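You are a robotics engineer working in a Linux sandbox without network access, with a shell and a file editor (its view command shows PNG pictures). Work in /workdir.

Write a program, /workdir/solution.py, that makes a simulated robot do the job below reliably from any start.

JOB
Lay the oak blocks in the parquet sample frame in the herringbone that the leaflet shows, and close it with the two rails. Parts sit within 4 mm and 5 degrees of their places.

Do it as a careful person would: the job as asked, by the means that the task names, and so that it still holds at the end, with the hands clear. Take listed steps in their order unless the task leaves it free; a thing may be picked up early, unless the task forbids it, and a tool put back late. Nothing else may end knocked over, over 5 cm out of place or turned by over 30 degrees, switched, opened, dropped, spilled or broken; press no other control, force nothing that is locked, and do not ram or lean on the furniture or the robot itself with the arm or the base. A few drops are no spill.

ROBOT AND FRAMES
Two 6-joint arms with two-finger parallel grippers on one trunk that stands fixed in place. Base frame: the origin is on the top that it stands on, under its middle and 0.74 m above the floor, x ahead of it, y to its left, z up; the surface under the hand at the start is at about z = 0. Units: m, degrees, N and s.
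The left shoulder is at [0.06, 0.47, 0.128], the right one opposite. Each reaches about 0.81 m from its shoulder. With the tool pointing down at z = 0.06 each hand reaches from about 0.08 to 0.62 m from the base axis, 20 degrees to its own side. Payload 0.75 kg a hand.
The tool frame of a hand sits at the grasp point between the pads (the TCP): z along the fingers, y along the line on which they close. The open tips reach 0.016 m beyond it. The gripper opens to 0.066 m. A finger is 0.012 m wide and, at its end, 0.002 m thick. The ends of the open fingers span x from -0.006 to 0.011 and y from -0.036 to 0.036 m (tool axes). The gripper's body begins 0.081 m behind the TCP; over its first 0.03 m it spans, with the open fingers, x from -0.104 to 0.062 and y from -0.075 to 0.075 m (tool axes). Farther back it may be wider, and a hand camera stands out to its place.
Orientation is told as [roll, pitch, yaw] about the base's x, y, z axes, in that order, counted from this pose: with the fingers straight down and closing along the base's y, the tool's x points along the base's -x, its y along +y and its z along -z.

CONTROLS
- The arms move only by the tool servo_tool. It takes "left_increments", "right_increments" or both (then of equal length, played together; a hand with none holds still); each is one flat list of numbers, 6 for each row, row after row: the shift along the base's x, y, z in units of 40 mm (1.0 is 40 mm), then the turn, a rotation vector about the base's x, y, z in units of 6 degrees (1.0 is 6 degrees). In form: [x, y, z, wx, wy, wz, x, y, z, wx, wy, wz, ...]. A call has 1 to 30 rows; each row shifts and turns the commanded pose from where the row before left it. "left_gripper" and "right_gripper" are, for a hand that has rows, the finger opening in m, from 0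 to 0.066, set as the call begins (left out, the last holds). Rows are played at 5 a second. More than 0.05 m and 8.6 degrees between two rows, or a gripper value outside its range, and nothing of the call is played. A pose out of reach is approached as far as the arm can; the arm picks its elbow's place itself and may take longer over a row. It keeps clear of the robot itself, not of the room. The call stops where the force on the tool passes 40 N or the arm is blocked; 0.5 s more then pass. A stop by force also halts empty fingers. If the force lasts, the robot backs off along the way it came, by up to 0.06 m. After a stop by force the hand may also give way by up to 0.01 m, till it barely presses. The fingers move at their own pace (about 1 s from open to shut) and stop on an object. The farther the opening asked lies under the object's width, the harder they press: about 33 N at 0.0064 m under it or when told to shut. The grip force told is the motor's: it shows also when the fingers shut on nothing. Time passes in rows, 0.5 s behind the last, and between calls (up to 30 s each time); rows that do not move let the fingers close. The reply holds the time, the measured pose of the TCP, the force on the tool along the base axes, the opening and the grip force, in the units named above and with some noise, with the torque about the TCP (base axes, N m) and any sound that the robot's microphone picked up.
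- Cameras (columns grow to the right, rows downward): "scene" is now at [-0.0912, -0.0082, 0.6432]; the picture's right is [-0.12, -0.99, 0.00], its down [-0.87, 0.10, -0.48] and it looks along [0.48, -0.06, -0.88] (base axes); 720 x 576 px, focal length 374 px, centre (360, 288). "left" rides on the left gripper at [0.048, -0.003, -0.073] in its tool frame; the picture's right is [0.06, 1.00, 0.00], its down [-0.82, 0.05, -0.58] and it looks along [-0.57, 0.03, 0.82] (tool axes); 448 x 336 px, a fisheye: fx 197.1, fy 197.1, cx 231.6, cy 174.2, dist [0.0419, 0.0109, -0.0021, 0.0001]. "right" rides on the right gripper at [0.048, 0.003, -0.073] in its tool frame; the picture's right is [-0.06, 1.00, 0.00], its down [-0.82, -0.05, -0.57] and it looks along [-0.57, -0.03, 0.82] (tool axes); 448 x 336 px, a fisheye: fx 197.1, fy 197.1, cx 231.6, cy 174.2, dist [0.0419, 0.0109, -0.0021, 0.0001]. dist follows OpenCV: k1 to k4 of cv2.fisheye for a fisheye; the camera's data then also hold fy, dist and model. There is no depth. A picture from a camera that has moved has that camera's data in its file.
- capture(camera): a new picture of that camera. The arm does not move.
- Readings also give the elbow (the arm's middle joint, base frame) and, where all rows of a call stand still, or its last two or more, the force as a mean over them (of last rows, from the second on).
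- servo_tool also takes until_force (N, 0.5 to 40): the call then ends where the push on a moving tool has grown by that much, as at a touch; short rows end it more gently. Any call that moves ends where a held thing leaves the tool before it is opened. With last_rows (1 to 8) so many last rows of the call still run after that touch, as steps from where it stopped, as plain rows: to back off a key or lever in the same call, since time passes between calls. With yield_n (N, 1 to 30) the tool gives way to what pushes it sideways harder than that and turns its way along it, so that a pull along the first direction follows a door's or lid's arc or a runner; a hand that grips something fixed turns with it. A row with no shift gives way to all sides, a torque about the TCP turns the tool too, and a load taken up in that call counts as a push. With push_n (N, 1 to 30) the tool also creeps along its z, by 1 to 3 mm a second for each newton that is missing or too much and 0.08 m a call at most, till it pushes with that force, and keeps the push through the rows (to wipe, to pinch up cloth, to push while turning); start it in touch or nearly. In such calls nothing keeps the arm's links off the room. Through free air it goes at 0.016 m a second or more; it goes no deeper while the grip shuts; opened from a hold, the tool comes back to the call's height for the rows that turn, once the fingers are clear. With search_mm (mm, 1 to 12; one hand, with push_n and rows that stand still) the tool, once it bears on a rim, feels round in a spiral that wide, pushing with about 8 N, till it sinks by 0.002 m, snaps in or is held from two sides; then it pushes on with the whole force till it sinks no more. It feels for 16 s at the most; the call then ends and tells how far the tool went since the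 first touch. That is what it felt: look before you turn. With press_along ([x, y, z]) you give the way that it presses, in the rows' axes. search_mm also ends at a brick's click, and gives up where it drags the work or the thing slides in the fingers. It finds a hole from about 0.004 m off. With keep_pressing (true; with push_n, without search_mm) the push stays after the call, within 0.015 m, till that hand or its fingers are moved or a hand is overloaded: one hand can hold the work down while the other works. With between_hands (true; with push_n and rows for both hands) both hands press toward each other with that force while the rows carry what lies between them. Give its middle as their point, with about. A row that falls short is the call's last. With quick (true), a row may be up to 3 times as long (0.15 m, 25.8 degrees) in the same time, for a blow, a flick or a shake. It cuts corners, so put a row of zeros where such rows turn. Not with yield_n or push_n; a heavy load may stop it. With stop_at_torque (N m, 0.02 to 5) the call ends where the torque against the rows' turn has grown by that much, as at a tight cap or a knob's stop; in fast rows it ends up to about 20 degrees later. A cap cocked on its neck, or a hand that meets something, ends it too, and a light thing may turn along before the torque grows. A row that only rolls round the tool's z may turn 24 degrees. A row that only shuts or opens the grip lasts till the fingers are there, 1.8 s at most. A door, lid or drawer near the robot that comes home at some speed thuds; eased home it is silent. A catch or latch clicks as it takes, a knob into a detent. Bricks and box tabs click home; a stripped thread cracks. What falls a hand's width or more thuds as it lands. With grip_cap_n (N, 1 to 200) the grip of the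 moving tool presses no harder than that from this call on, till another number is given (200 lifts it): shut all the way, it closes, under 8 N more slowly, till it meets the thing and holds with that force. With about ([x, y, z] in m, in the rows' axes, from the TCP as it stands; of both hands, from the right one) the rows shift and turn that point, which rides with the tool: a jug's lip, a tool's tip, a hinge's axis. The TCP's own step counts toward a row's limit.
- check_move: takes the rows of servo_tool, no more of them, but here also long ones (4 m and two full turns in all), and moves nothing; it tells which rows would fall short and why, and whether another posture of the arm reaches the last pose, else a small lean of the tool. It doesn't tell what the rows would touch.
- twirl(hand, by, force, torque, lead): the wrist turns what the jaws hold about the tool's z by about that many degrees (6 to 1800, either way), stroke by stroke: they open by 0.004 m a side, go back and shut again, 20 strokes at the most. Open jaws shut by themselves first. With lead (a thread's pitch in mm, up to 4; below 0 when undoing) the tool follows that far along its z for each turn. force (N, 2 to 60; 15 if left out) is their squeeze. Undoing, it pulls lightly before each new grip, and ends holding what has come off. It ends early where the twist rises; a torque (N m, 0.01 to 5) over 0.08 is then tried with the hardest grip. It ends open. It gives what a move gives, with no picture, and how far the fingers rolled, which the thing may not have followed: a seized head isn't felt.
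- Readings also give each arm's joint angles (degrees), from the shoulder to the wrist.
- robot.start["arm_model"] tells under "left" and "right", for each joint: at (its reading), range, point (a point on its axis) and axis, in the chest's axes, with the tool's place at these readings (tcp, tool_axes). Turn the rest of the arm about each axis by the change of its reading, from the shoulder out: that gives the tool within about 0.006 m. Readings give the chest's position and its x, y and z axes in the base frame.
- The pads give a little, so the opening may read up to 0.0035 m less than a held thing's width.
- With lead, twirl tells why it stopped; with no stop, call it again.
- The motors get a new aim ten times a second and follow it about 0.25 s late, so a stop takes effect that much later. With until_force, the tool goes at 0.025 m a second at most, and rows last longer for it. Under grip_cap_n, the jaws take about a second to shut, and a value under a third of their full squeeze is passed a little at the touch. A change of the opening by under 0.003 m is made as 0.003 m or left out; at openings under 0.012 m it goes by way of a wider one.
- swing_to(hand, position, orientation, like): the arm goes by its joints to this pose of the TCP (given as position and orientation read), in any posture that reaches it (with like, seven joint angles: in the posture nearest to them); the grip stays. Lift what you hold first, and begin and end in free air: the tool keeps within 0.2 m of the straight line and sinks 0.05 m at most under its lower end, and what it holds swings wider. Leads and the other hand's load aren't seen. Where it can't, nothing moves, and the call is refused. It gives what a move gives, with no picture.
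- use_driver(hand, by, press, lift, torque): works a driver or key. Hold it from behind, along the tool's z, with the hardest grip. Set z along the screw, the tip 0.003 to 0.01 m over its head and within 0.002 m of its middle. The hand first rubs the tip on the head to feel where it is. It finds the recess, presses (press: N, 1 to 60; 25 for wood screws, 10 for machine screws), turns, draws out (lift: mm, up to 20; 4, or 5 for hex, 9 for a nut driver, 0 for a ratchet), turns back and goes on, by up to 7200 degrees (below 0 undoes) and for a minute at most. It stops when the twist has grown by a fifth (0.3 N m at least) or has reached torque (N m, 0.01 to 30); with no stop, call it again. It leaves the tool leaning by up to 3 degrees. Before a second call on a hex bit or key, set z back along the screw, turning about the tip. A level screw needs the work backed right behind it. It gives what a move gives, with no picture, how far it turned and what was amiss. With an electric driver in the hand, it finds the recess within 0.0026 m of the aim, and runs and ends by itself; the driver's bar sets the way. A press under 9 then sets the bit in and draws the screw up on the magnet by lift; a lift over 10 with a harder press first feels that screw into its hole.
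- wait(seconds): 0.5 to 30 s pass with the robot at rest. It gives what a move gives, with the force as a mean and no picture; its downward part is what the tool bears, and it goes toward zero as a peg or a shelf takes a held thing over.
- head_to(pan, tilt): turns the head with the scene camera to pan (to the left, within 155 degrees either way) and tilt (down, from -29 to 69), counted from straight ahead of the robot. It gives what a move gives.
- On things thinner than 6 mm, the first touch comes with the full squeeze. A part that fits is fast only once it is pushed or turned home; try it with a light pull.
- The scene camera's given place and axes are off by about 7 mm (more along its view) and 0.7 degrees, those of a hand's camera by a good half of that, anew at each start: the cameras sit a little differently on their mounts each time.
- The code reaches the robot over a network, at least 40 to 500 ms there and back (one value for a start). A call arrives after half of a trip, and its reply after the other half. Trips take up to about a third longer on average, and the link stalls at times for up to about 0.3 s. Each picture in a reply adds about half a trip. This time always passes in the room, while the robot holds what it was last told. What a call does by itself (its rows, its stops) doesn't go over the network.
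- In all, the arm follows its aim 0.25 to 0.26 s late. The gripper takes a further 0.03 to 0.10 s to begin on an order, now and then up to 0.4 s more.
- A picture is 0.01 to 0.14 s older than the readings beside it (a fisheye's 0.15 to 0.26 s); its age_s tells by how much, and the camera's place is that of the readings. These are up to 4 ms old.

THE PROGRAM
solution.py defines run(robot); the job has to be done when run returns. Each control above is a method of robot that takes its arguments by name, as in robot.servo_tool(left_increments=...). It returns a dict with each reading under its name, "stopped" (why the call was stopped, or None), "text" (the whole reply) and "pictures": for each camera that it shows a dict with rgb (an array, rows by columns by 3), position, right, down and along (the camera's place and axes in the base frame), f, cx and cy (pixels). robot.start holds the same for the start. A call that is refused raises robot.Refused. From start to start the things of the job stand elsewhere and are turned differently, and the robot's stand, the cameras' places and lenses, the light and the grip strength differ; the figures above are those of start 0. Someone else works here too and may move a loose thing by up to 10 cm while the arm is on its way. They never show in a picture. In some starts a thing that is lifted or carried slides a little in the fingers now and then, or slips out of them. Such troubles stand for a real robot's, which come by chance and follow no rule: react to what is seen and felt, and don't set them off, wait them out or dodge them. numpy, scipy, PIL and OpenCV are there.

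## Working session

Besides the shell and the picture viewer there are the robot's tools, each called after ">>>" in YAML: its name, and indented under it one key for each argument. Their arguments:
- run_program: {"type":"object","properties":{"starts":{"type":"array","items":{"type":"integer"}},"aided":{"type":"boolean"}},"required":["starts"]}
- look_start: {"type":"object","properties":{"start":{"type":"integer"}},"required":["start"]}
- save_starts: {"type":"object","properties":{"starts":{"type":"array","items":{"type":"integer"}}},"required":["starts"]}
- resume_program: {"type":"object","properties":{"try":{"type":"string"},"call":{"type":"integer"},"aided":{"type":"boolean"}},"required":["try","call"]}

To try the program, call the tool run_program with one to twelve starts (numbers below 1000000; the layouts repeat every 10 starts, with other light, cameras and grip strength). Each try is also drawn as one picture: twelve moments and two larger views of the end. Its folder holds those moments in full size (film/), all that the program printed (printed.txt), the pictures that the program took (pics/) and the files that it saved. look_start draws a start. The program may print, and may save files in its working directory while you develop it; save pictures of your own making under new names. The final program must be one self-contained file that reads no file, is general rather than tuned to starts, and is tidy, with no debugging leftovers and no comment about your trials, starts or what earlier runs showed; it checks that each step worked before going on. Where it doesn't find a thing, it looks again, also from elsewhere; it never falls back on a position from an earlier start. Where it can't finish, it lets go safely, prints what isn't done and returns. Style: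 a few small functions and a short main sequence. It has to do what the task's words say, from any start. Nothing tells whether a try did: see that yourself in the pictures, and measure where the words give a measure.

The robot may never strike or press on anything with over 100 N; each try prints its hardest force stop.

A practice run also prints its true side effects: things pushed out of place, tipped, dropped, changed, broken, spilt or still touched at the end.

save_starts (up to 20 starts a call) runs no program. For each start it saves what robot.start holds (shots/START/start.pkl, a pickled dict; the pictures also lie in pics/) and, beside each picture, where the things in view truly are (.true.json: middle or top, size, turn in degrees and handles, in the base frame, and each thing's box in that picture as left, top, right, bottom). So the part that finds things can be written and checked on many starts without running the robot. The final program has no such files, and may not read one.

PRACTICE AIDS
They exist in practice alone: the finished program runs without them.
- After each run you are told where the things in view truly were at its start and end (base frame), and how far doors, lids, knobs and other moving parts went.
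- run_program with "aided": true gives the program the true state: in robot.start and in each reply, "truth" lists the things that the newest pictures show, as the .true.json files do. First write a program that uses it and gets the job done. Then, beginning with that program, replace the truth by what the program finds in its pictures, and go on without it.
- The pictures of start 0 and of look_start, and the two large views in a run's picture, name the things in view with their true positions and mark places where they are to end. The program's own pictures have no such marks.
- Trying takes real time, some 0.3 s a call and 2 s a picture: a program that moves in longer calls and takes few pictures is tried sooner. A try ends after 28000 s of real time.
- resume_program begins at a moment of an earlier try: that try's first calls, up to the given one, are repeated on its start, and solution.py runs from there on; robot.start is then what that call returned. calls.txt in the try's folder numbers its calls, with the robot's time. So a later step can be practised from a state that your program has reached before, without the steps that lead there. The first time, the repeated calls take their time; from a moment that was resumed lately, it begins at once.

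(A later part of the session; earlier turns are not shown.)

```bash
cd /workdir && cat src/a_geom.py src/b_plan.py src/c_vision.py
```

```text
"""Lay the herringbone parquet sample: twelve oak blocks in the leaflet's order, then the two rails.

All poses are 4x4 matrices in metres. The head camera finds the parts, the hand cameras measure
them and the hand itself by fitting box models to picture edges, and every part is set down beside
its place and pushed home into the corner that the walls and its neighbours form.
"""
from contextlib import suppress
from dataclasses import dataclass
from itertools import product

import cv2
import numpy as np
from scipy.spatial.transform import Rotation

MM, DEG = 0.001, np.pi / 180


# ---------------------------------------------------------------- poses and boxes

def pose(xyz=(0, 0, 0), turn=(0, 0, 0)):
    """The pose with this position and rotation vector."""
    T = np.eye(4)
    T[:3, :3], T[:3, 3] = Rotation.from_rotvec(turn).as_matrix(), xyz
    return T


def flat(x=0.0, y=0.0, z=0.0, yaw=0.0):
    return pose((x, y, z), (0, 0, yaw))


def inv(T):
    return np.linalg.inv(T)


def apply(T, points):
    return np.asarray(points) @ T[:3, :3].T + T[:3, 3]


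def gap(A, B):
    """Shift and rotation vector, in the base's axes, that lead from pose A to pose B."""
    return np.r_[B[:3, 3] - A[:3, 3], Rotation.from_matrix(B[:3, :3] @ A[:3, :3].T).as_rotvec()]


def nudge(step, pivot):
    """The motion that shifts by step[:3] and turns by step[3:] about the pivot."""
    return pose(pivot + step[:3], step[3:]) @ pose(-pivot)


def yaw_of(T):
    return np.arctan2(T[1, 0], T[0, 0])


def wrapped(angle):
    return (angle + np.pi) % (2 * np.pi) - np.pi


def norm(v):
    return np.linalg.norm(v, axis=-1)


@dataclass(eq=False)
class Box:
    wood: str
    size: np.ndarray
    T: np.ndarray

    @property
    def centre(self):
        return self.T[:3, 3]

    @property
    def level(self):
        return self.T[2, 2] > 0.9999

    def at(self, T):
        return Box(self.wood, self.size, T)

    def rolled(self):
        """The same box in the same place, counting the next long face as its top."""
        return Box(self.wood, self.size[[0, 2, 1]], self.T @ pose(turn=(np.pi / 2, 0, 0)))

    def corners(self):
        return apply(self.T, CUBE * self.size / 2)

    def section(self):
        """Points all over the box's middle layer, closest along the rim, in its own axes."""
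        x, y = (np.linspace(-s / 2, s / 2, 2 * int(s / 0.007) + 1) for s in self.size[:2])
        return np.array([(a, b, 0) for i, a in enumerate(x) for j, b in enumerate(y)
                         if i in (0, len(x) - 1) or j in (0, len(y) - 1) or i % 2 == j % 2 == 0])

    def distance(self, points):
        """How far the points lie outside; a peg is round."""
        p = np.abs(apply(inv(self.T), points))
        if self.wood == "peg":
            p[..., 0], p[..., 1] = norm(p[..., :2]), 0
        out = p - self.size / 2
        return norm(np.maximum(out, 0)) + np.minimum(out.max(-1), 0)


CUBE = np.array([(x, y, z) for x in (-1, 1) for y in (-1, 1) for z in (-1, 1)], float)
CUBE_EDGES = [(a, b) for a in range(8) for b in range(a) if a ^ b in (1, 2, 4)]


def cast(origin, rays, boxes):
    """For each ray: the distance to the first box, and that box's index or -1."""
    depth, index = np.full(len(rays), np.inf), np.full(len(rays), -1)
    for k, box in enumerate(boxes):
        R = box.T[:3, :3]
        o, d = (origin - box.centre) @ R, rays @ R + 1e-12
        middle, reach = -o / d, box.size / 2 / np.abs(d)
        enter, leave = np.maximum.reduce(list((middle - reach).T)), np.minimum.reduce(list((middle + reach).T))
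        hit = (enter < leave) & (enter > 0) & (enter < depth)
        depth[hit], index[hit] = enter[hit], k
    return depth, index
# ---------------------------------------------------------------- the sample, in the frame's own axes
# The origin lies on the table under the corner between the two fixed walls; the field is at -x, -y.

CELL, THICK, FLOOR, RAIL = 42 * MM, 20 * MM, 12 * MM, 22 * MM


def slab(wood, x0, x1, y0, y1, z0, z1):
    """The box between these bounds in mm, with its own x along its longer side."""
    dx, dy, dz = (x1 - x0) * MM, (y1 - y0) * MM, (z1 - z0) * MM
    T = flat((x0 + x1) / 2 * MM, (y0 + y1) / 2 * MM, (z0 + z1) / 2 * MM, np.pi / 2 if dy > dx else 0)
    return Box(wood, np.array([max(dx, dy), min(dx, dy), dz]), T)


def block(wood, row, column, rows, columns):
    """A block over these cells, pushed up to its neighbours; it is a little smaller than the cells."""
    x, y, dx, dy = -41.7 * (row + rows / 2), -41.7 * (column + columns / 2), 21 * rows - 0.2, 21 * columns - 0.2
    return slab(wood, x - dx, x + dx, y - dy, y + dy, 12, 32)


FRAME = [slab("board", -203, 26, -329, 26, 0, 12), slab("rail", 0, 22, -317, 22, 12, 32),
         slab("rail", -191, 0, 0, 22, 12, 32)]
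PEGS = [slab("peg", x - 4, x + 4, y - 4, y + 4, 12, 26)
        for x, y in ((-24.5, -306), (-144.5, -306), (-180, -299.5), (-180, -17.5))]
BLOCKS = [block("dark", 0, 0, 3, 1), block("dark", 0, 1, 2, 1),
          block("dark", 0, 2, 1, 1), block("light", 0, 3, 1, 3),
          block("light", 1, 2, 1, 3), block("light", 2, 1, 1, 3),
          block("light", 3, 0, 1, 3), block("dark", 3, 3, 1, 1),
          block("dark", 2, 4, 2, 1), block("dark", 1, 5, 3, 1),
          block("dark", 0, 6, 3, 1), block("light", 3, 6, 1, 1)]
RAILS = [slab("rail", -168.5, -0.5, -317, -295, 12, 32), slab("rail", -191, -169, -316.5, -0.5, 12, 32)]
PLACES = BLOCKS + RAILS


def alike(a, b):
    return a.wood == b.wood and np.allclose(sorted(a.size), sorted(b.size))


def on_edge(box):
    return box.size[2] > box.size[1]


def name_of(box):
    if box.wood == "rail":
        return "long rail" if box.size[0] > 0.2 else "short rail"
    return f"{('square', 'short', 'long')[round(box.size[0] / CELL) - 1]} {box.wood} block"


def same_poses(box):
    """The poses in which the box fills the same space with the same face up."""
    turns = 4 if np.isclose(box.size[0], box.size[1]) else 2
    return [box.T @ flat(yaw=2 * np.pi * k / turns) for k in range(turns)]


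def misfit(part, place):
    """How far the part's worst corner lies from the place's."""
    return norm(part.corners()[:, None] - place.corners()).min(1).max()
# ---------------------------------------------------------------- cameras and edge fitting

COLOUR = {"light": (165, 139, 100), "dark": (86, 65, 49), "rail": (118, 80, 48),
          "board": (152, 128, 91), "table": (74, 90, 76)}
SHADE = np.array([0.95, 1.03, 1.18])
SKY = np.array([(np.sqrt(u) * np.cos(2.4 * k), np.sqrt(u) * np.sin(2.4 * k), np.sqrt(1 - u))
                for k, u in enumerate(np.linspace(0.03, 0.97, 20))])
CONTRAST = np.array([[1 / 3, 1 / 3, 1 / 3], [2.5, -2.5, 0], [0, 1, -1]], np.float32).T


class View:
    """A picture with its camera's pose T and a mask of the pixels that show the room."""

    def __init__(self, picture):
        self.rgb = picture["rgb"].astype(np.float32)
        self.tone = self.rgb @ CONTRAST
        axes = np.column_stack([picture[k] for k in ("right", "down", "along")])
        self.T = pose(picture["position"], Rotation.from_matrix(axes).as_rotvec())
        self.f = np.array([picture["f"], picture.get("fy", picture["f"])])
        self.c = np.array([picture["cx"], picture["cy"]]) - 0.5
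        self.angle = np.linspace(0, 1.5, 1500)
        if "dist" in picture:
            self.radius = self.angle * np.polyval(np.r_[picture["dist"][::-1], 1], self.angle ** 2)
        else:
            self.radius = np.tan(self.angle)
        self.clear = np.zeros(self.rgb.shape[:2], np.uint8)
        self.clear[2:-2, 2:-2] = 1
        if "dist" in picture:
            v, u = np.indices(self.clear.shape)
            self.clear[np.hypot(u - self.c[0], v - self.c[1]) > 1.12 * self.f[0]] = 0

    @property
    def eye(self):
        return self.T[:3, 3]

    def project(self, points):
        p = (np.asarray(points) - self.eye) @ self.T[:3, :3]
        r = norm(p[..., :2]) + 1e-12
        scale = np.interp(np.arctan2(r, p[..., 2]), self.angle, self.radius) / r
        return p[..., :2] * scale[..., None] * self.f + self.c

    def rays(self, pixels):
        p = (pixels - self.c) / self.f
        r = norm(p) + 1e-12
        angle = np.interp(r, self.radius, self.angle)
        return np.c_[p * (np.sin(angle) / r)[:, None], np.cos(angle)] @ self.T[:3, :3].T

    def shows(self, pixels):
        return sample(self.clear, pixels, cv2.INTER_NEAREST) > 0


def sample(image, pixels, how=cv2.INTER_LINEAR):
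    grid = np.asarray(pixels, np.float32)
    if grid.ndim == 2:
        return cv2.remap(image, grid[None], None, how)[0]
    return cv2.remap(image, grid, None, how)


def look_of(view, pixels, boxes):
    """What the model shows at these pixels: the box's index, and its tone in the light that gets there."""
    rays = view.rays(pixels)
    depth, index = cast(view.eye, rays, boxes)
    depth = np.minimum(depth, view.eye[2] / np.maximum(-rays[:, 2], 0.01))
    spots = view.eye + rays * (depth[:, None] - 0.2 * MM)
    lit = np.ones((len(spots), len(SKY)), bool)
    for box in boxes:
        near = np.flatnonzero((box.distance(spots) < 0.05) & (spots[:, 2] < box.corners()[:, 2].max()))
        hit = cast(spots[near].repeat(len(SKY), 0), np.tile(SKY, (len(near), 1)), [box])[1]
        lit[near] &= hit.reshape(-1, len(SKY)) < 0
    base = np.array([COLOUR[b.wood] for b in boxes] + [COLOUR["table"]])[index]
    light = np.minimum(lit.mean(1), np.interp(depth, (0.085, 0.14), (0.7, 1)))
    return index, (base * light[:, None] ** SHADE) @ CONTRAST


def edge_points(view, group, others, spacing):
    """Visible points on the group's edges: normal in the picture, step in tone, box, and whether on one of its ends."""
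    points, tangents, owner, on_end = [], [], [], []
    for k, box in enumerate(group):
        corners = box.corners()
        for a, b in CUBE_EDGES:
            edge = corners[b] - corners[a]
            n = int(norm(edge) * view.f[0] / norm(view.eye - (corners[a] + edge / 2)) / spacing)
            n = min(max(n, 2), 60)
            points.append(corners[a] + np.outer((np.arange(n) + 0.5) / n, edge))
            tangents += [edge / norm(edge)] * n
            owner += [k] * n
            on_end += [a ^ b != 4] * n
    points, tangents, owner, on_end = np.vstack(points), np.array(tangents), np.array(owner), np.array(on_end)
    pixels = view.project(points)
    along = view.project(points + 0.1 * MM * tangents) - pixels
    normals = along[:, ::-1] * (1, -1) / (norm(along)[:, None] + 1e-12)
    boxes, distance = list(group) + list(others), norm(points - view.eye)
    seen = cast(view.eye, (points - view.eye) / distance[:, None], boxes)[0] > distance - 0.3 * MM
    keep = seen & view.shows(pixels)
    points, pixels, normals, owner, on_end = (column[keep] for column in (points, pixels, normals, owner, on_end))
    if not len(points):
        return points, normals, points, owner, on_end
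    (front, ahead), (back, behind) = (look_of(view, pixels + s * 1.2 * normals, boxes) for s in (1, -1))
    keep = ((front == owner) | (back == owner)) & (norm(ahead - behind) > 22)
    return [column[keep] for column in (points, normals, ahead - behind, owner, on_end)]


def edge_evidence(view, pixels, normals, steps, reach):
    """The best few offsets along each normal where the picture has such a step, and how well each matches."""
    offsets = np.arange(-reach - 3, reach + 3.1, 0.5)
    line = pixels[:, None] + offsets[:, None] * normals[:, None]
    side = normals[:, None, ::-1] * (1, -1)
    profile = sum(sample(view.tone, line + s * side) for s in (-1, 0, 1)) / 3
    t = np.arange(-5, 6)
    kernel = t * np.exp(-t ** 2 / 6)
    change = cv2.filter2D(profile, -1, (kernel / kernel[6:].sum() * 1.3)[None])
    size = norm(steps)[:, None]
    rise = np.einsum("nsc,nc->ns", change, steps) / size
    match = np.clip(rise / np.minimum(size, 70) * 1.5, 0, 1) ** 2 * (rise / (norm(change) + 3)) ** 2
    blocked = cv2.dilate(np.uint8(~view.shows(line)), np.ones((1, 7), np.uint8)) > 0
    before, after = np.roll(rise, 1, 1), np.roll(rise, -1, 1)
    match[(rise <= before) | (rise < after) | blocked | (np.abs(offsets) > reach)] = 0
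    exact = offsets + 0.25 * (after - before) / np.maximum(2 * rise - before - after, 1e-6)
    best = np.argsort(-match, 1)[:, :4]
    return np.take_along_axis(exact, best, 1), np.take_along_axis(match, best, 1)


def pixel_rates(view, points, normals, pivot):
    """How far each point moves along its normal, in pixels, for a shift or a turn about the pivot."""
    here = view.project(points)
    g = np.stack([((view.project(points + 1e-5 * e) - here) * normals).sum(1) / 1e-5 for e in np.eye(3)], 1)
    return np.c_[g, np.cross(points - pivot, g)]


def search(rates, offsets, match, rng):
    """Coarse random search, in units of the prior's spread, for the motion that lays most points on edges."""
    mean, spread = np.zeros(rates.shape[1]), np.eye(rates.shape[1])
    pick = rng.permutation(len(rates))[:250]
    rates, offsets, match = rates[pick], offsets[pick], match[pick]
    span = int(np.abs(offsets[match > 0]).max(initial=0)) + 12
    miss = np.arange(-span, span + 1)[None, :, None] - offsets[:, None]
    for width in (3.0, 2.5, 2.0, 1.5, 1.2):
        table = (match[:, None] * np.exp(-(miss / width) ** 2 / 2)).max(2)
        tries = mean + rng.standard_normal((2000, len(mean))) @ spread.T
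        cells = np.clip(np.rint(tries @ rates.T).astype(int) + span, 0, 2 * span)
        score = table[np.arange(len(rates)), cells].mean(1) - 0.002 * (tries ** 2).sum(1)
        elite = tries[np.argsort(-score)[:30]]
        mean = elite[:8].mean(0)
        spread = np.linalg.cholesky((elite - mean).T @ (elite - mean) / 30 + 1e-5 * np.eye(len(mean)))
    return mean


def spread_of(shift, turn, axes=np.eye(4)):
    """Columns for the likely shifts along and turns about a pose's axes; those that are zero are left out."""
    sizes = np.r_[np.broadcast_to(shift, 3), np.broadcast_to(turn, 3)]
    return np.kron(np.eye(2), axes[:3, :3]) @ np.diag(sizes)[:, sizes > 0]


def sliding(shift, turn):
    return spread_of((shift, shift, 0), (0, 0, turn))


class Freedom:
    """A way in which some boxes, or a view, may be off: the spread's columns are shifts and turns about the first."""

    def __init__(self, things, spread):
        self.things, self.spread, self.homes = things, spread, [thing.T for thing in things]
        self.pivot, self.covariance = things[0].T[:3, 3], spread @ spread.T
        self.set(np.zeros(spread.shape[1]))

    def set(self, z):
        self.z, self.step = z, self.spread @ z
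        for thing, home in zip(self.things, self.homes):
            thing.T = nudge(self.step, self.pivot) @ home

    def rates(self, view, points, normals, owners):
        moved = np.array([owner in self.things for owner in owners]) * 1.0 - (view in self.things)
        return moved[:, None] * pixel_rates(view, points, normals, self.pivot + self.step[:3]) @ self.spread


def fit_edges(view, boxes, others, freedoms, reach=0):
    """Use the freedoms to lay the boxes' edges on the picture's; the others only hide things.

    With a reach (pixels), the first freedom is searched that widely first. Gives for each box, for its
    sides and for its ends, how many of the visible edge points were found and how many there are.
    """
    rng, tally = np.random.default_rng(0), {box: np.zeros((2, 2), int) for box in boxes}
    ends = np.cumsum([0] + [len(f.z) for f in freedoms])
    z = np.concatenate([f.z for f in freedoms])
    for width in [reach] * (2 if reach > 20 else 1 if reach > 6 else 0) + [6, 4]:
        points, normals, steps, index, on_end = edge_points(view, boxes, others, 8 if width > 6 else 4)
        if len(points) < 6:
            break
        offsets, match = edge_evidence(view, view.project(points), normals, steps, width)
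        rates = np.hstack([f.rates(view, points, normals, [boxes[k] for k in index]) for f in freedoms])
        offsets = offsets + (rates @ z)[:, None]
        if width > 6:
            z[:ends[1]] = search(rates[:, :ends[1]], offsets - (rates[:, ends[1]:] @ z[ends[1]:])[:, None], match, rng)
        for sigma in (2.5, 2.0, 1.5, 1.0, 0.7, 0.7) if width > 4 else (1.0, 0.7, 0.6, 0.6, 0.6):
            near = match * np.exp(-((offsets - (rates @ z)[:, None]) / sigma) ** 2 / 2)
            total = near.sum(1) + 1e-9
            weighted = rates.T * total / (total + 0.15) / (2 * sigma ** 2)
            covariance = np.linalg.inv(weighted @ rates + np.eye(len(z)))
            z = covariance @ weighted @ ((near * offsets).sum(1) / total)
        for f, a, b in zip(freedoms, ends, ends[1:]):
            f.set(z[a:b].copy())
            f.covariance = f.spread @ covariance[a:b, a:b] @ f.spread.T
        found = ((match > 0.12) & (np.abs(offsets - (rates @ z)[:, None]) < 1.2)).any(1)
        for k, box in enumerate(boxes):
            tally[box][:] = [(found[on].sum(), on.sum()) for on in ((index == k) & ~on_end, (index == k) & on_end)]
    return tally


def support(tally, *boxes):
    """The share of these boxes' edge points, or of all, that lie on an edge of the picture."""
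    found, total = np.sum([tally[box] for box in boxes or tally], (0, 1))
    return found / max(total, 12)


def confirmed(tally, box):
    """Whether the picture shows the box there, with its sides as well as its ends."""
    return support(tally, box) > 0.6 and all(found > 0.35 * total or total < 5 for found, total in tally[box])


TIP = MM * np.array([8.5, 0.5, 16])
FINGER = MM * np.array([(9.5, -0.5, 16.5), (-2, -0.5, 16.5), (9.5, 1.5, 16.5), (-2, 1.5, 16.5), (16, 10.5, -12),
                        (23, 20, -39), (-14, 0, -22), (-26, 5, -57)])
KNUCKLE = MM * np.array([(18, 5, -36), (24, 20, -39), (29.5, 23, -47), (29.5, 27, -55), (27, 31, -65),
                         (13, 31, -72), (-26, 6, -57), (-28, 31, -72), (0, 5, -72)])


def mask_fingers(view, tool, opening):
    """Take the two fingers out of the view's clear area."""
    for side in (1, -1):
        for piece in (FINGER, KNUCKLE):
            points = (piece + (0, opening / 2, 0)) * (1, side, 1)
            points = ((points[:, None] + points) / 2).reshape(-1, 3)
            hull = cv2.convexHull(np.int32(np.rint(view.project(apply(tool, points)))))
            cv2.fillConvexPoly(view.clear, hull, 0)
            cv2.polylines(view.clear, [hull], True, 0, 2)


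def find_fingertip(view, guess, side):
    """The pixel of a dark fingertip's corner against the light board, or None."""
    x, y = np.meshgrid(np.arange(-26, 26, 0.25), np.arange(-26, 26, 0.25))
    pixels = np.stack([x, y], -1) + guess
    patch = cv2.GaussianBlur(sample(view.rgb, pixels).mean(2), (0, 0), 1.5)
    dark, light = np.percentile(patch, [1, 75])
    count, labels, stats, _ = cv2.connectedComponentsWithStats(np.uint8(patch < (dark + light) / 2))
    if count < 2 or light < 1.8 * dark:
        return None
    finger = labels == 1 + stats[1:, cv2.CC_STAT_AREA].argmax()
    outward = -side * 0.6 * x[finger] - 0.8 * y[finger]
    corner = pixels[finger][outward > outward.max() - 0.3].mean(0)
    return corner if np.abs(corner - guess).max() < 24 else None
```

```bash
cd /workdir && cat src/d_survey.py src/e_arm.py
```

```text
# ---------------------------------------------------------------- finding things in a picture

GRID = 2 * MM
GRID_X, GRID_Y = np.arange(0.0, 0.72, GRID), np.arange(-0.72, 0.72, GRID)


def ramp(value, low, high):
    return np.clip((value - low) / (high - low), 0, 1)


def from_above(view, height):
    """The pixel that shows each cell of the grid at this height."""
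    x, y = np.meshgrid(GRID_X, GRID_Y, indexing="ij")
    return view.project(np.stack([x, y, np.full_like(x, height)], -1))


def colour_maps(view):
    """For each wood, and for the table, how much each pixel looks like it."""
    rgb = cv2.GaussianBlur(view.rgb, (0, 0), 0.6) + 2
    pixels = from_above(view, 0)[40:260, 110:-110].reshape(-1, 2)[::7]
    seen = sample(rgb, pixels)[view.shows(pixels)]
    green = seen[seen[:, 1] > 1.05 * seen[:, 0]]
    if len(green) > 100:
        rgb = rgb * np.float32(COLOUR["table"] / np.median(green, 0))
    level, red, warm = rgb.mean(2), np.log(rgb[..., 0] / rgb[..., 1]), np.log(rgb[..., 0] / rgb[..., 2])
    wood = ramp(red, -0.02, 0.06) * ramp(level, 28, 42)
    orange = ramp(warm, 0.66, 0.8)
    maps = {"light": wood * (1 - orange) * ramp(level, 84, 104), "dark": wood * (1 - orange) * ramp(level, 116, 94),
            "rail": wood * orange, "table": ramp(red, -0.02, -0.1) * ramp(level, 15, 35)}
    return {name: np.float32(value * view.clear) for name, value in maps.items()}


def best_rectangles(inside, outside, size, count):
    """The likeliest x, y, yaw of a rectangle that is full of the first map and rimmed by the second."""
    half = size[:2] / GRID / 2
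    core = cv2.blur(inside, (int(half[1] * 1.4),) * 2) > 0.6
    seeds = np.argwhere(core[::2, ::2]) * 2.0
    if not len(seeds):
        return []
    seeds = seeds[::len(seeds) // 6000 + 1]
    long, across = np.linspace(-1, 1, 9), np.linspace(-1, 1, 4)
    body = np.array([(a, b) for a in long for b in across]) * (half - 1.5)
    rim = np.array([(a, b) for a in long * 0.9 for b in (-1, 1)] + [(a, b) for a in (-1, 1) for b in long * 0.6])
    rim = rim * half + np.trunc(rim) * 3
    yaws, scores = np.arange(0, np.pi, min(0.17, 2.5 / half[0])), []
    for yaw in yaws:
        turn = flat(yaw=yaw)[:2, :2].T
        filled, rimmed = (sample(layer, (seeds[:, None] + points @ turn)[..., ::-1]).mean(1)
                          for layer, points in ((inside, body), (outside, rim)))
        scores.append(filled * (0.3 + rimmed))
    score, yaw, kept = np.max(scores, 0), yaws[np.argmax(scores, 0)], []
    while len(kept) < count and score.max() > 0.25:
        k = score.argmax()
        kept.append((*(seeds[k] * GRID + (GRID_X[0], GRID_Y[0])), yaw[k]))
        score[norm(seeds - seeds[k]) < 12] = 0
    return kept


def outline(view, boxes, grow):
    """A mask of the pixels that the boxes cover."""
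    mask = np.zeros(view.clear.shape, np.uint8)
    for box in boxes:
        corners = box.corners()
        points = view.project(((corners[:, None] + corners) / 2).reshape(-1, 3))
        cv2.fillConvexPoly(mask, cv2.convexHull(np.int32(np.rint(points))), 1)
    return cv2.dilate(mask, np.ones((2 * grow + 1,) * 2, np.uint8)) > 0


def find_frame(view, maps):
    """The frame's pose, found by its long wall, or None."""
    wall, best = FRAME[1], (0.6, None)
    orange = sample(maps["rail"], from_above(view, FLOOR + THICK))
    for x, y, yaw in best_rectangles(orange, 1 - orange, wall.size, 6):
        for T in same_poses(wall.at(flat(x, y, wall.centre[2], yaw))):
            boxes = [box.at(T @ inv(wall.T) @ box.T) for box in FRAME]
            score = support(fit_edges(view, boxes, [], [Freedom(boxes, sliding(12 * MM, 2 * DEG))], 16))
            if score > best[0]:
                best = (score, boxes[1].T @ inv(wall.T))
        if best[0] > 0.85:
            break
    return best[1]


def find_on_table(view, maps, kinds, known):
    """Parts of these kinds that lie flat on the table, apart from the known boxes."""
    above, found = from_above(view, THICK), []
    bulky = cv2.morphologyEx(np.uint8(sample(maps["table"], above) < 0.5), cv2.MORPH_OPEN,
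                             cv2.getStructuringElement(cv2.MORPH_ELLIPSE, (61, 61)))
    kinds = sorted(kinds, key=lambda box: (("light", "rail", "dark").index(box.wood), -box.size[0]))
    while kinds:
        kind, wanted = kinds[0], sum(alike(kinds[0], other) for other in kinds)
        kinds = kinds[wanted:]
        own = sample(maps[kind.wood] * ~outline(view, known + found, 1), above) * (1 - bulky)
        rim = (1 - sample(maps[kind.wood], above) + sample(maps["table"], above)) / 2
        tried = []
        for x, y, yaw in best_rectangles(np.float32(own), rim, kind.size, wanted + 1):
            box = kind.at(flat(x, y, THICK / 2, yaw))
            tally = fit_edges(view, [box], known + found, [Freedom([box], sliding(4 * MM, 5 * DEG))], 7)
            tried.append((support(tally), box))
        for score, box in sorted(tried, key=lambda t: -t[0]):
            if wanted and score > 0.7 and all(norm(box.centre - b.centre) > 0.02 for b in found):
                found.append(box)
                wanted -= 1
    return found


def overview(view):
    """The room from above, in logarithms so that a change of the light only shifts them."""
    return np.log(sample(cv2.GaussianBlur(view.rgb, (0, 0), 0.9), from_above(view, 0.03)) + 15)


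def changed_spots(view, maps, earlier, kind):
    """Rough poses for a part of this kind, where there is wood that an earlier overview did not show."""
    change = overview(view) - earlier
    change = np.abs(change - np.median(change[60:260, 200:-200], (0, 1))).max(2)
    wood = sample(maps["light"] + maps["dark"] + maps["rail"], from_above(view, 0.03))
    new = cv2.morphologyEx(np.float32(ramp(change, 0.05, 0.12) * wood), cv2.MORPH_OPEN, np.ones((2, 2)))
    new = cv2.morphologyEx(new, cv2.MORPH_CLOSE, cv2.getStructuringElement(cv2.MORPH_ELLIPSE, (15, 15)))
    return [flat(x, y, 0.02, yaw) for x, y, yaw in best_rectangles(new, 1 - new, kind.size, 3)]


def resting_poses(part, others, count=120):
    """The different ways in which the part may have come to rest on the others, about where it is thought to be."""
    rng, cells = np.random.default_rng(0), np.arange(-0.22, 0.22, GRID)
    ground = np.stack(np.meshgrid(cells, cells, [0]), -1).reshape(-1, 3) + part.centre * (1, 1, 0)
    sky = part.centre * (1, 1, 0) + (0, 0, 30)
    heights = np.float32(np.maximum(30 * (1 - cast(sky, ground - sky, others)[0]), 0)).reshape(len(cells), -1)
    steep = np.arcsin(min(0.045 / part.size[0], 0.7))
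    tilts = np.array(list(product(np.linspace(-40, 40, 17) * DEG, np.linspace(-steep, steep, 19))))
    turns, ways = Rotation.from_euler("xy", tilts).as_matrix(), {}
    for size in (part.size, part.rolled().size):
        grid = product(np.linspace(-0.5, 0.5, max(int(size[0] / 0.012), 5)), (-0.5, -0.25, 0, 0.25, 0.5), [-0.5])
        bottom = np.array(list(grid)) * size @ turns.transpose(0, 2, 1)
        for k in range(count):
            x, y, yaw = rng.standard_normal(3) * (9 * MM, 9 * MM, 0.15 * min(0.1 / size[0], 1)) * np.sqrt(k / count)
            T = flat(x, y, 0, yaw_of(part.T) + yaw + (np.pi / 2 * (k % 2) if size[0] < 1.5 * CELL else 0))
            under = sample(heights, (apply(T, bottom)[..., :2] - cells[0]) / GRID, cv2.INTER_NEAREST)
            middle = (under - bottom[..., 2]).max(1)
            best = (middle + 2 * MM * norm(tilts)).argmin()
            T[:3, :3], T[:3, 3] = T[:3, :3] @ turns[best], np.r_[part.centre[:2] + (x, y), middle[best]]
            key = np.rint(np.r_[middle[best] / 0.007, T[:2, 2] / 0.17, size[2] / MM, k % 2 * (size[0] < 1.5 * CELL)])
            ways.setdefault(tuple(key), Box(part.wood, size, T))
    return list(ways.values())


def leeway(part, shift):
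    """How a part's pose may be off: within its plane, and also in height and tilt unless it lies level."""
    if part.level:
        return sliding(shift, shift / 0.08)
    return spread_of((shift, shift, 3 * MM), (6 * DEG, 3 * MM / part.size[0] * 2, shift / 0.08), part.T)


def find_fallen(view, part, others):
    """The resting pose near the part's that fits the picture best, or None."""
    best = (0, None)
    others = [box for box in others if box.distance(part.centre) < part.size[0] / 2 + 0.08]
    for box in resting_poses(part, others):
        tally = fit_edges(view, [box], others, [Freedom([box], leeway(box, 7 * MM))], 24)
        found, total = tally[box].sum(0)
        score = (found - 2 * (total - found)) * (1.1 if box.level else 1)
        if score > best[0] and confirmed(tally, box):
            best = (score, box)
    return best[1]
# ---------------------------------------------------------------- the arms

DOWN = pose(turn=(0, np.pi, 0))
GRIP = DOWN @ pose((-3 * MM, 0, -16 * MM))
JOINTS = [0, 1, 3, 4, 5, 6]
PLAY, PLAY_PER_METRE = DEG * np.array([0.15, 0.2, 0.31, 0.19, 0.14, 0.11]), DEG * np.array([0, 1.15, 0, 0, 0, 0])
DROOP = 0.028
FOOT = (0, 40, 80, 120, 160), (0.148, 0.174, 0.184, 0.188, 0.165)
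OPEN = 66 * MM


def upright(x, y, z, yaw=0.0):
    """The tool's pose with the fingers straight down and the middle of their tips at this point."""
    return flat(x, y, z, yaw) @ GRIP


def tips_of(tool):
    return (tool @ inv(GRIP))[:3, 3]


def raised(T, height):
    return flat(z=height) @ T


def drawn_back(tool, distance):
    return tool @ flat(z=-distance)


class Chain:
    """An arm's kinematics, from the model that the robot gives."""

    def __init__(self, start, name):
        model = start["arm_model"][name]
        chest = pose(start["chest position"], Rotation.from_matrix(np.transpose(start["chest axes"])).as_rotvec())
        self.zero = DEG * np.array(model["at"])[JOINTS]
        self.limits = DEG * np.array(model["range"])[JOINTS].T + DEG * np.array([[4], [-4]])
        self.points = apply(chest, model["point"])[JOINTS]
        self.axes = np.array(model["axis"])[JOINTS] @ chest[:3, :3].T
        self.axes /= norm(self.axes)[:, None]
        self.tool = chest @ pose(model["tcp"], Rotation.from_matrix(np.transpose(model["tool_axes"])).as_rotvec())

    def forward(self, q):
        """The tool's pose at these joint angles, and its shift and turn for each joint."""
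        turns = Rotation.from_rotvec(self.axes * (q - self.zero)[:, None]).as_matrix()
        R, t, axes, points = np.eye(3), np.zeros(3), [], []
        for axis, point, turn in zip(self.axes, self.points, turns):
            axes.append(R @ axis)
            points.append(R @ point + t)
            R, t = R @ turn, t + R @ (point - turn @ point)
        T = np.eye(4)
        T[:3, :3], T[:3, 3] = R @ self.tool[:3, :3], R @ self.tool[:3, 3] + t
        return T, np.vstack([np.cross(axes, T[:3, 3] - np.array(points)).T, np.transpose(axes)])

    def solve(self, goal, q):
        """The joint angles near q that reach the goal, or None."""
        for _ in range(30):
            T, J = self.forward(q)
            error = gap(T, goal)
            if np.abs(error).max() < 2e-5:
                return q if np.all((self.limits[0] < q) & (q < self.limits[1])) else None
            step = np.linalg.solve(J.T @ J + 1e-6 * np.eye(6), J.T @ error)
            q = q + step / max(1, np.abs(step).max() / 0.4)
        return None


class Trouble(Exception):
    """A step did not work out."""


class Arm:
    """One arm. It learns how far its readings and its camera are off, and makes up for its joints' friction.

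    The unknowns in self.errors are the camera's mount (6), the shoulder's place (6) and three terms for each joint.
    """

    def __init__(self, robot, name):
        self.robot, self.name, self.side = robot, name, 1 if name == "left" else -1
        self.chain = Chain(robot.start, name)
        self.shoulder, self.park = self.chain.points[1], upright(0.25, 0.55 * self.side, 0.26)
        self.errors = np.zeros(30)
        self.doubt = np.diag(np.r_[[3 * MM] * 3, [0.4 * DEG] * 3, 8 * MM, 8 * MM, 4 * MM, 0.5 * DEG, 0.5 * DEG, DEG,
                                   [2 * DEG] * 6, [0.5 * DEG] * 12] ** 2)
        self.take(robot.start)
        self.command, self.sag = self.reading, np.r_[0, 0, DROOP * self.radius(self.reading), 0, 0, 0]
        self.load, self.in_hand = None, None

    def take(self, reply):
        """Keep a reply's readings."""
        turn = Rotation.from_euler("xyz", reply[f"{self.name}_orientation"], degrees=True).as_rotvec()
        self.reading = pose(reply[f"{self.name}_position"], turn) @ DOWN
        self.opening = reply[f"{self.name}_grip_width"]
        q = DEG * np.array(reply[f"{self.name}_joint angles"])[JOINTS]
        T, J = self.chain.forward(q)
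        self.q = q + np.linalg.solve(J.T @ J + 1e-6 * np.eye(6), J.T @ gap(T, self.reading))

    def error_rates(self, q):
        """The pose read at q, and how each unknown shifts and turns the true tool away from it."""
        T, J = self.chain.forward(q)
        shoulder = np.eye(6)
        shoulder[:3, 3:] = np.cross(np.eye(3), T[:3, 3] - self.shoulder).T
        return T, np.hstack([np.zeros((6, 6)), shoulder, J, J * np.sin(q), J * np.cos(q)])

    @property
    def tool(self):
        """Where the tool truly is."""
        T, rates = self.error_rates(self.q)
        return nudge(rates @ self.errors, T[:3, 3]) @ T

    def radius(self, goal):
        return norm(goal[:2, 3] - self.shoulder[:2])

    def swing(self, goal):
        return np.arctan2(*(goal[:3, 3] - self.shoulder)[1::-1])

    def roll(self, goal):
        """How far the wrist is turned at this pose, seen from above."""
        return wrapped(yaw_of(goal @ DOWN) - self.swing(goal))

    def joints_for(self, goal, q=None):
        """The joint readings at which the tool is truly at the goal, or None."""
        if q is None:
            q = np.r_[-self.side * self.swing(goal), 0.2, 1.6, 0, 1.3, self.side * self.roll(goal)]
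        for _ in range(2):
            T, rates = self.error_rates(q)
            q = self.chain.solve(nudge(-rates @ self.errors, goal[:3, 3]) @ goal, q)
            if q is None:
                return None
        return q

    def reaches(self, *goals):
        """Whether the tool gets to these poses with something to spare, and with the hand clear of the arm's foot."""
        for goal in goals:
            roll = abs(self.roll(goal)) / DEG
            q = self.joints_for(goal) if self.radius(goal) < 0.575 and roll < 162 else None
            if q is None or self.radius(drawn_back(self.chain.forward(q)[0], 0.09)) < np.interp(roll, *FOOT):
                return False
        return True

    def path(self, goals, speed):
        """Joint angles, row by row, along straight lines through the goals, easing in and out."""
        poses = [self.tool] + list(goals)
        legs = [gap(a, b) for a, b in zip(poses, poses[1:])]
        ends = np.cumsum([0] + [max(norm(leg[:3]), 0.25 * norm(leg[3:]), 1e-6) for leg in legs])
        q, done, stride, rows = self.q, 0.0, 4 * MM, []
        while done < ends[-1] - 1e-8:
            k = np.searchsorted(ends, done + 1e-9) - 1
            stride = min(speed / 5, 2 * stride, max(0.55 * (ends[-1] - done), 2 * MM))
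            done = min(done + stride, ends[k + 1])
            share = (done - ends[k]) / (ends[k + 1] - ends[k])
            q = self.joints_for(nudge(legs[k] * share, poses[k][:3, 3]) @ poses[k], q)
            if q is None:
                raise Trouble(f"the {self.name} arm does not reach far enough")
            rows.append(q)
        return rows

    def send(self, commands, opening=None):
        """Play these commanded poses; tells whether they were played to the end."""
        options = {} if opening is None else {f"{self.name}_gripper": float(np.clip(opening, 0, OPEN))}
        rows = []
        for command in commands:
            step = gap(self.command, command) / np.repeat([40 * MM, 6 * DEG], 3)
            parts = int(max(norm(step[:3]), norm(step[3:])) / 1.2) + 1
            rows += [step / parts] * parts
            self.command = command
        for k in range(0, len(rows), 30):
            reply = self.robot.servo_tool(**{f"{self.name}_increments": np.ravel(rows[k:k + 30]).tolist()}, **options)
            self.take(reply)
            halted = reply["stopped"] or "out of reach" in reply["text"]
            if halted:
                self.command = self.reading
            if self.load and (not self.holds() or "left the tool" in reply["text"]):
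                part, self.load = self.load, None
                part.T = self.tool @ self.in_hand
                raise Trouble(f"the {name_of(part)} slipped out of the {self.name} hand")
            if halted:
                return False
        return True

    def holds(self):
        return abs(self.opening + 1.5 * MM - self.load.size[1]) < 4 * MM

    def depth(self):
        """How far under the held part's top the fingertips are."""
        return self.load.size[2] / 2 - tips_of(inv(self.in_hand))[2]

    def sagged(self, T, sign):
        """Where a commanded pose comes to rest but for friction (sign 1), or the other way round (sign -1)."""
        return nudge(sign * (self.sag - (0, 0, DROOP * self.radius(T), 0, 0, 0)), T[:3, 3]) @ T

    def move(self, *goals, speed=0.15, opening=None, touching=False):
        """Move the tool through the goals, leading each joint by the lag that its friction causes."""
        at, way, commands, far = self.q, np.zeros(6), [], self.miss(goals[-1])
        play = PLAY + PLAY_PER_METRE * self.radius(goals[-1])
        slack = np.linalg.lstsq(self.chain.forward(at)[1], gap(self.reading, self.sagged(self.command, 1)), 0.003)[0]
        order = at + np.clip(slack, -2 * play, 2 * play)
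        for q in self.path(goals, speed):
            moving = np.abs(q - at) > 0.04 * DEG
            way, at = np.where(moving, np.sign(q - at), way), np.where(moving, q, at)
            order = np.where(moving, q + way * play, order)
            commands.append(self.sagged(self.chain.forward(order)[0], -1))
        if not self.send(commands, opening) and not touching:
            raise Trouble(f"the {self.name} arm was stopped on its way")
        if not touching:
            lag = self.q - order
            lag += np.where(way != 0, way * play, -np.clip(lag, -play, play))
            self.sag = self.sag + self.chain.forward(self.q)[1] @ lag * min(0.55 + far / 0.1, 1)

    def miss(self, goal, lever=0.06):
        error = gap(self.tool, goal)
        return norm(error[:3]) + lever * norm(error[3:])

    def settle(self, goal, within=2 * MM, lever=0.06, tries=5, opening=None):
        """Move to the goal and correct the tool's pose till it is there; tells whether it is."""
        for _ in range(tries):
            self.move(goal, speed=0.06, opening=opening)
            if self.miss(goal, lever) < within:
                return True
        return False

    def grip(self, opening):
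        self.send([self.command] * 3, opening)

    def picture(self):
        """A new view of the hand's camera, placed as well as is known, and the rates of its pose's unknowns."""
        self.send([self.command])
        view = View(self.robot.capture(camera=self.name)["pictures"][self.name])
        rates, tool = self.error_rates(self.q)[1], self.tool
        mount = inv(self.reading) @ view.T
        view.T = tool @ nudge(self.errors[:6], mount[:3, 3]) @ mount
        rates[:3] += np.cross(rates[3:].T, view.eye - tool[:3, 3]).T
        rates[:3, :3] = rates[3:, 3:6] = tool[:3, :3]
        return view, rates

    def learn(self, rates, prior, step, left):
        """Kalman update of the unknowns, from the step that a quantity took and the doubt about it before and after."""
        gain = self.doubt @ rates.T @ np.linalg.inv(prior)
        self.errors = self.errors + gain @ step
        self.doubt = self.doubt - gain @ (prior - left) @ gain.T

    def measure_mount(self):
        """Learn where the camera sits from where the open fingertips show; tells whether both were found."""
        view, rates = self.picture()
        rates[:, 6:] = 0
        tips = apply(self.tool, (TIP + (0, self.opening / 2, 0)) * [(1, 1, 1), (1, -1, 1)])
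        corners = [find_fingertip(view, pixel, side) for pixel, side in zip(view.project(tips), (1, -1))]
        if any(corner is None for corner in corners):
            return False
        rates = -pixel_rates(view, tips.repeat(2, 0), np.tile(np.eye(2), (2, 1)), view.eye) @ rates
        prior = rates @ self.doubt @ rates.T + 0.7 ** 2 * np.eye(4)
        self.learn(rates, prior, np.ravel(corners - view.project(tips)), 0)
        return True
```

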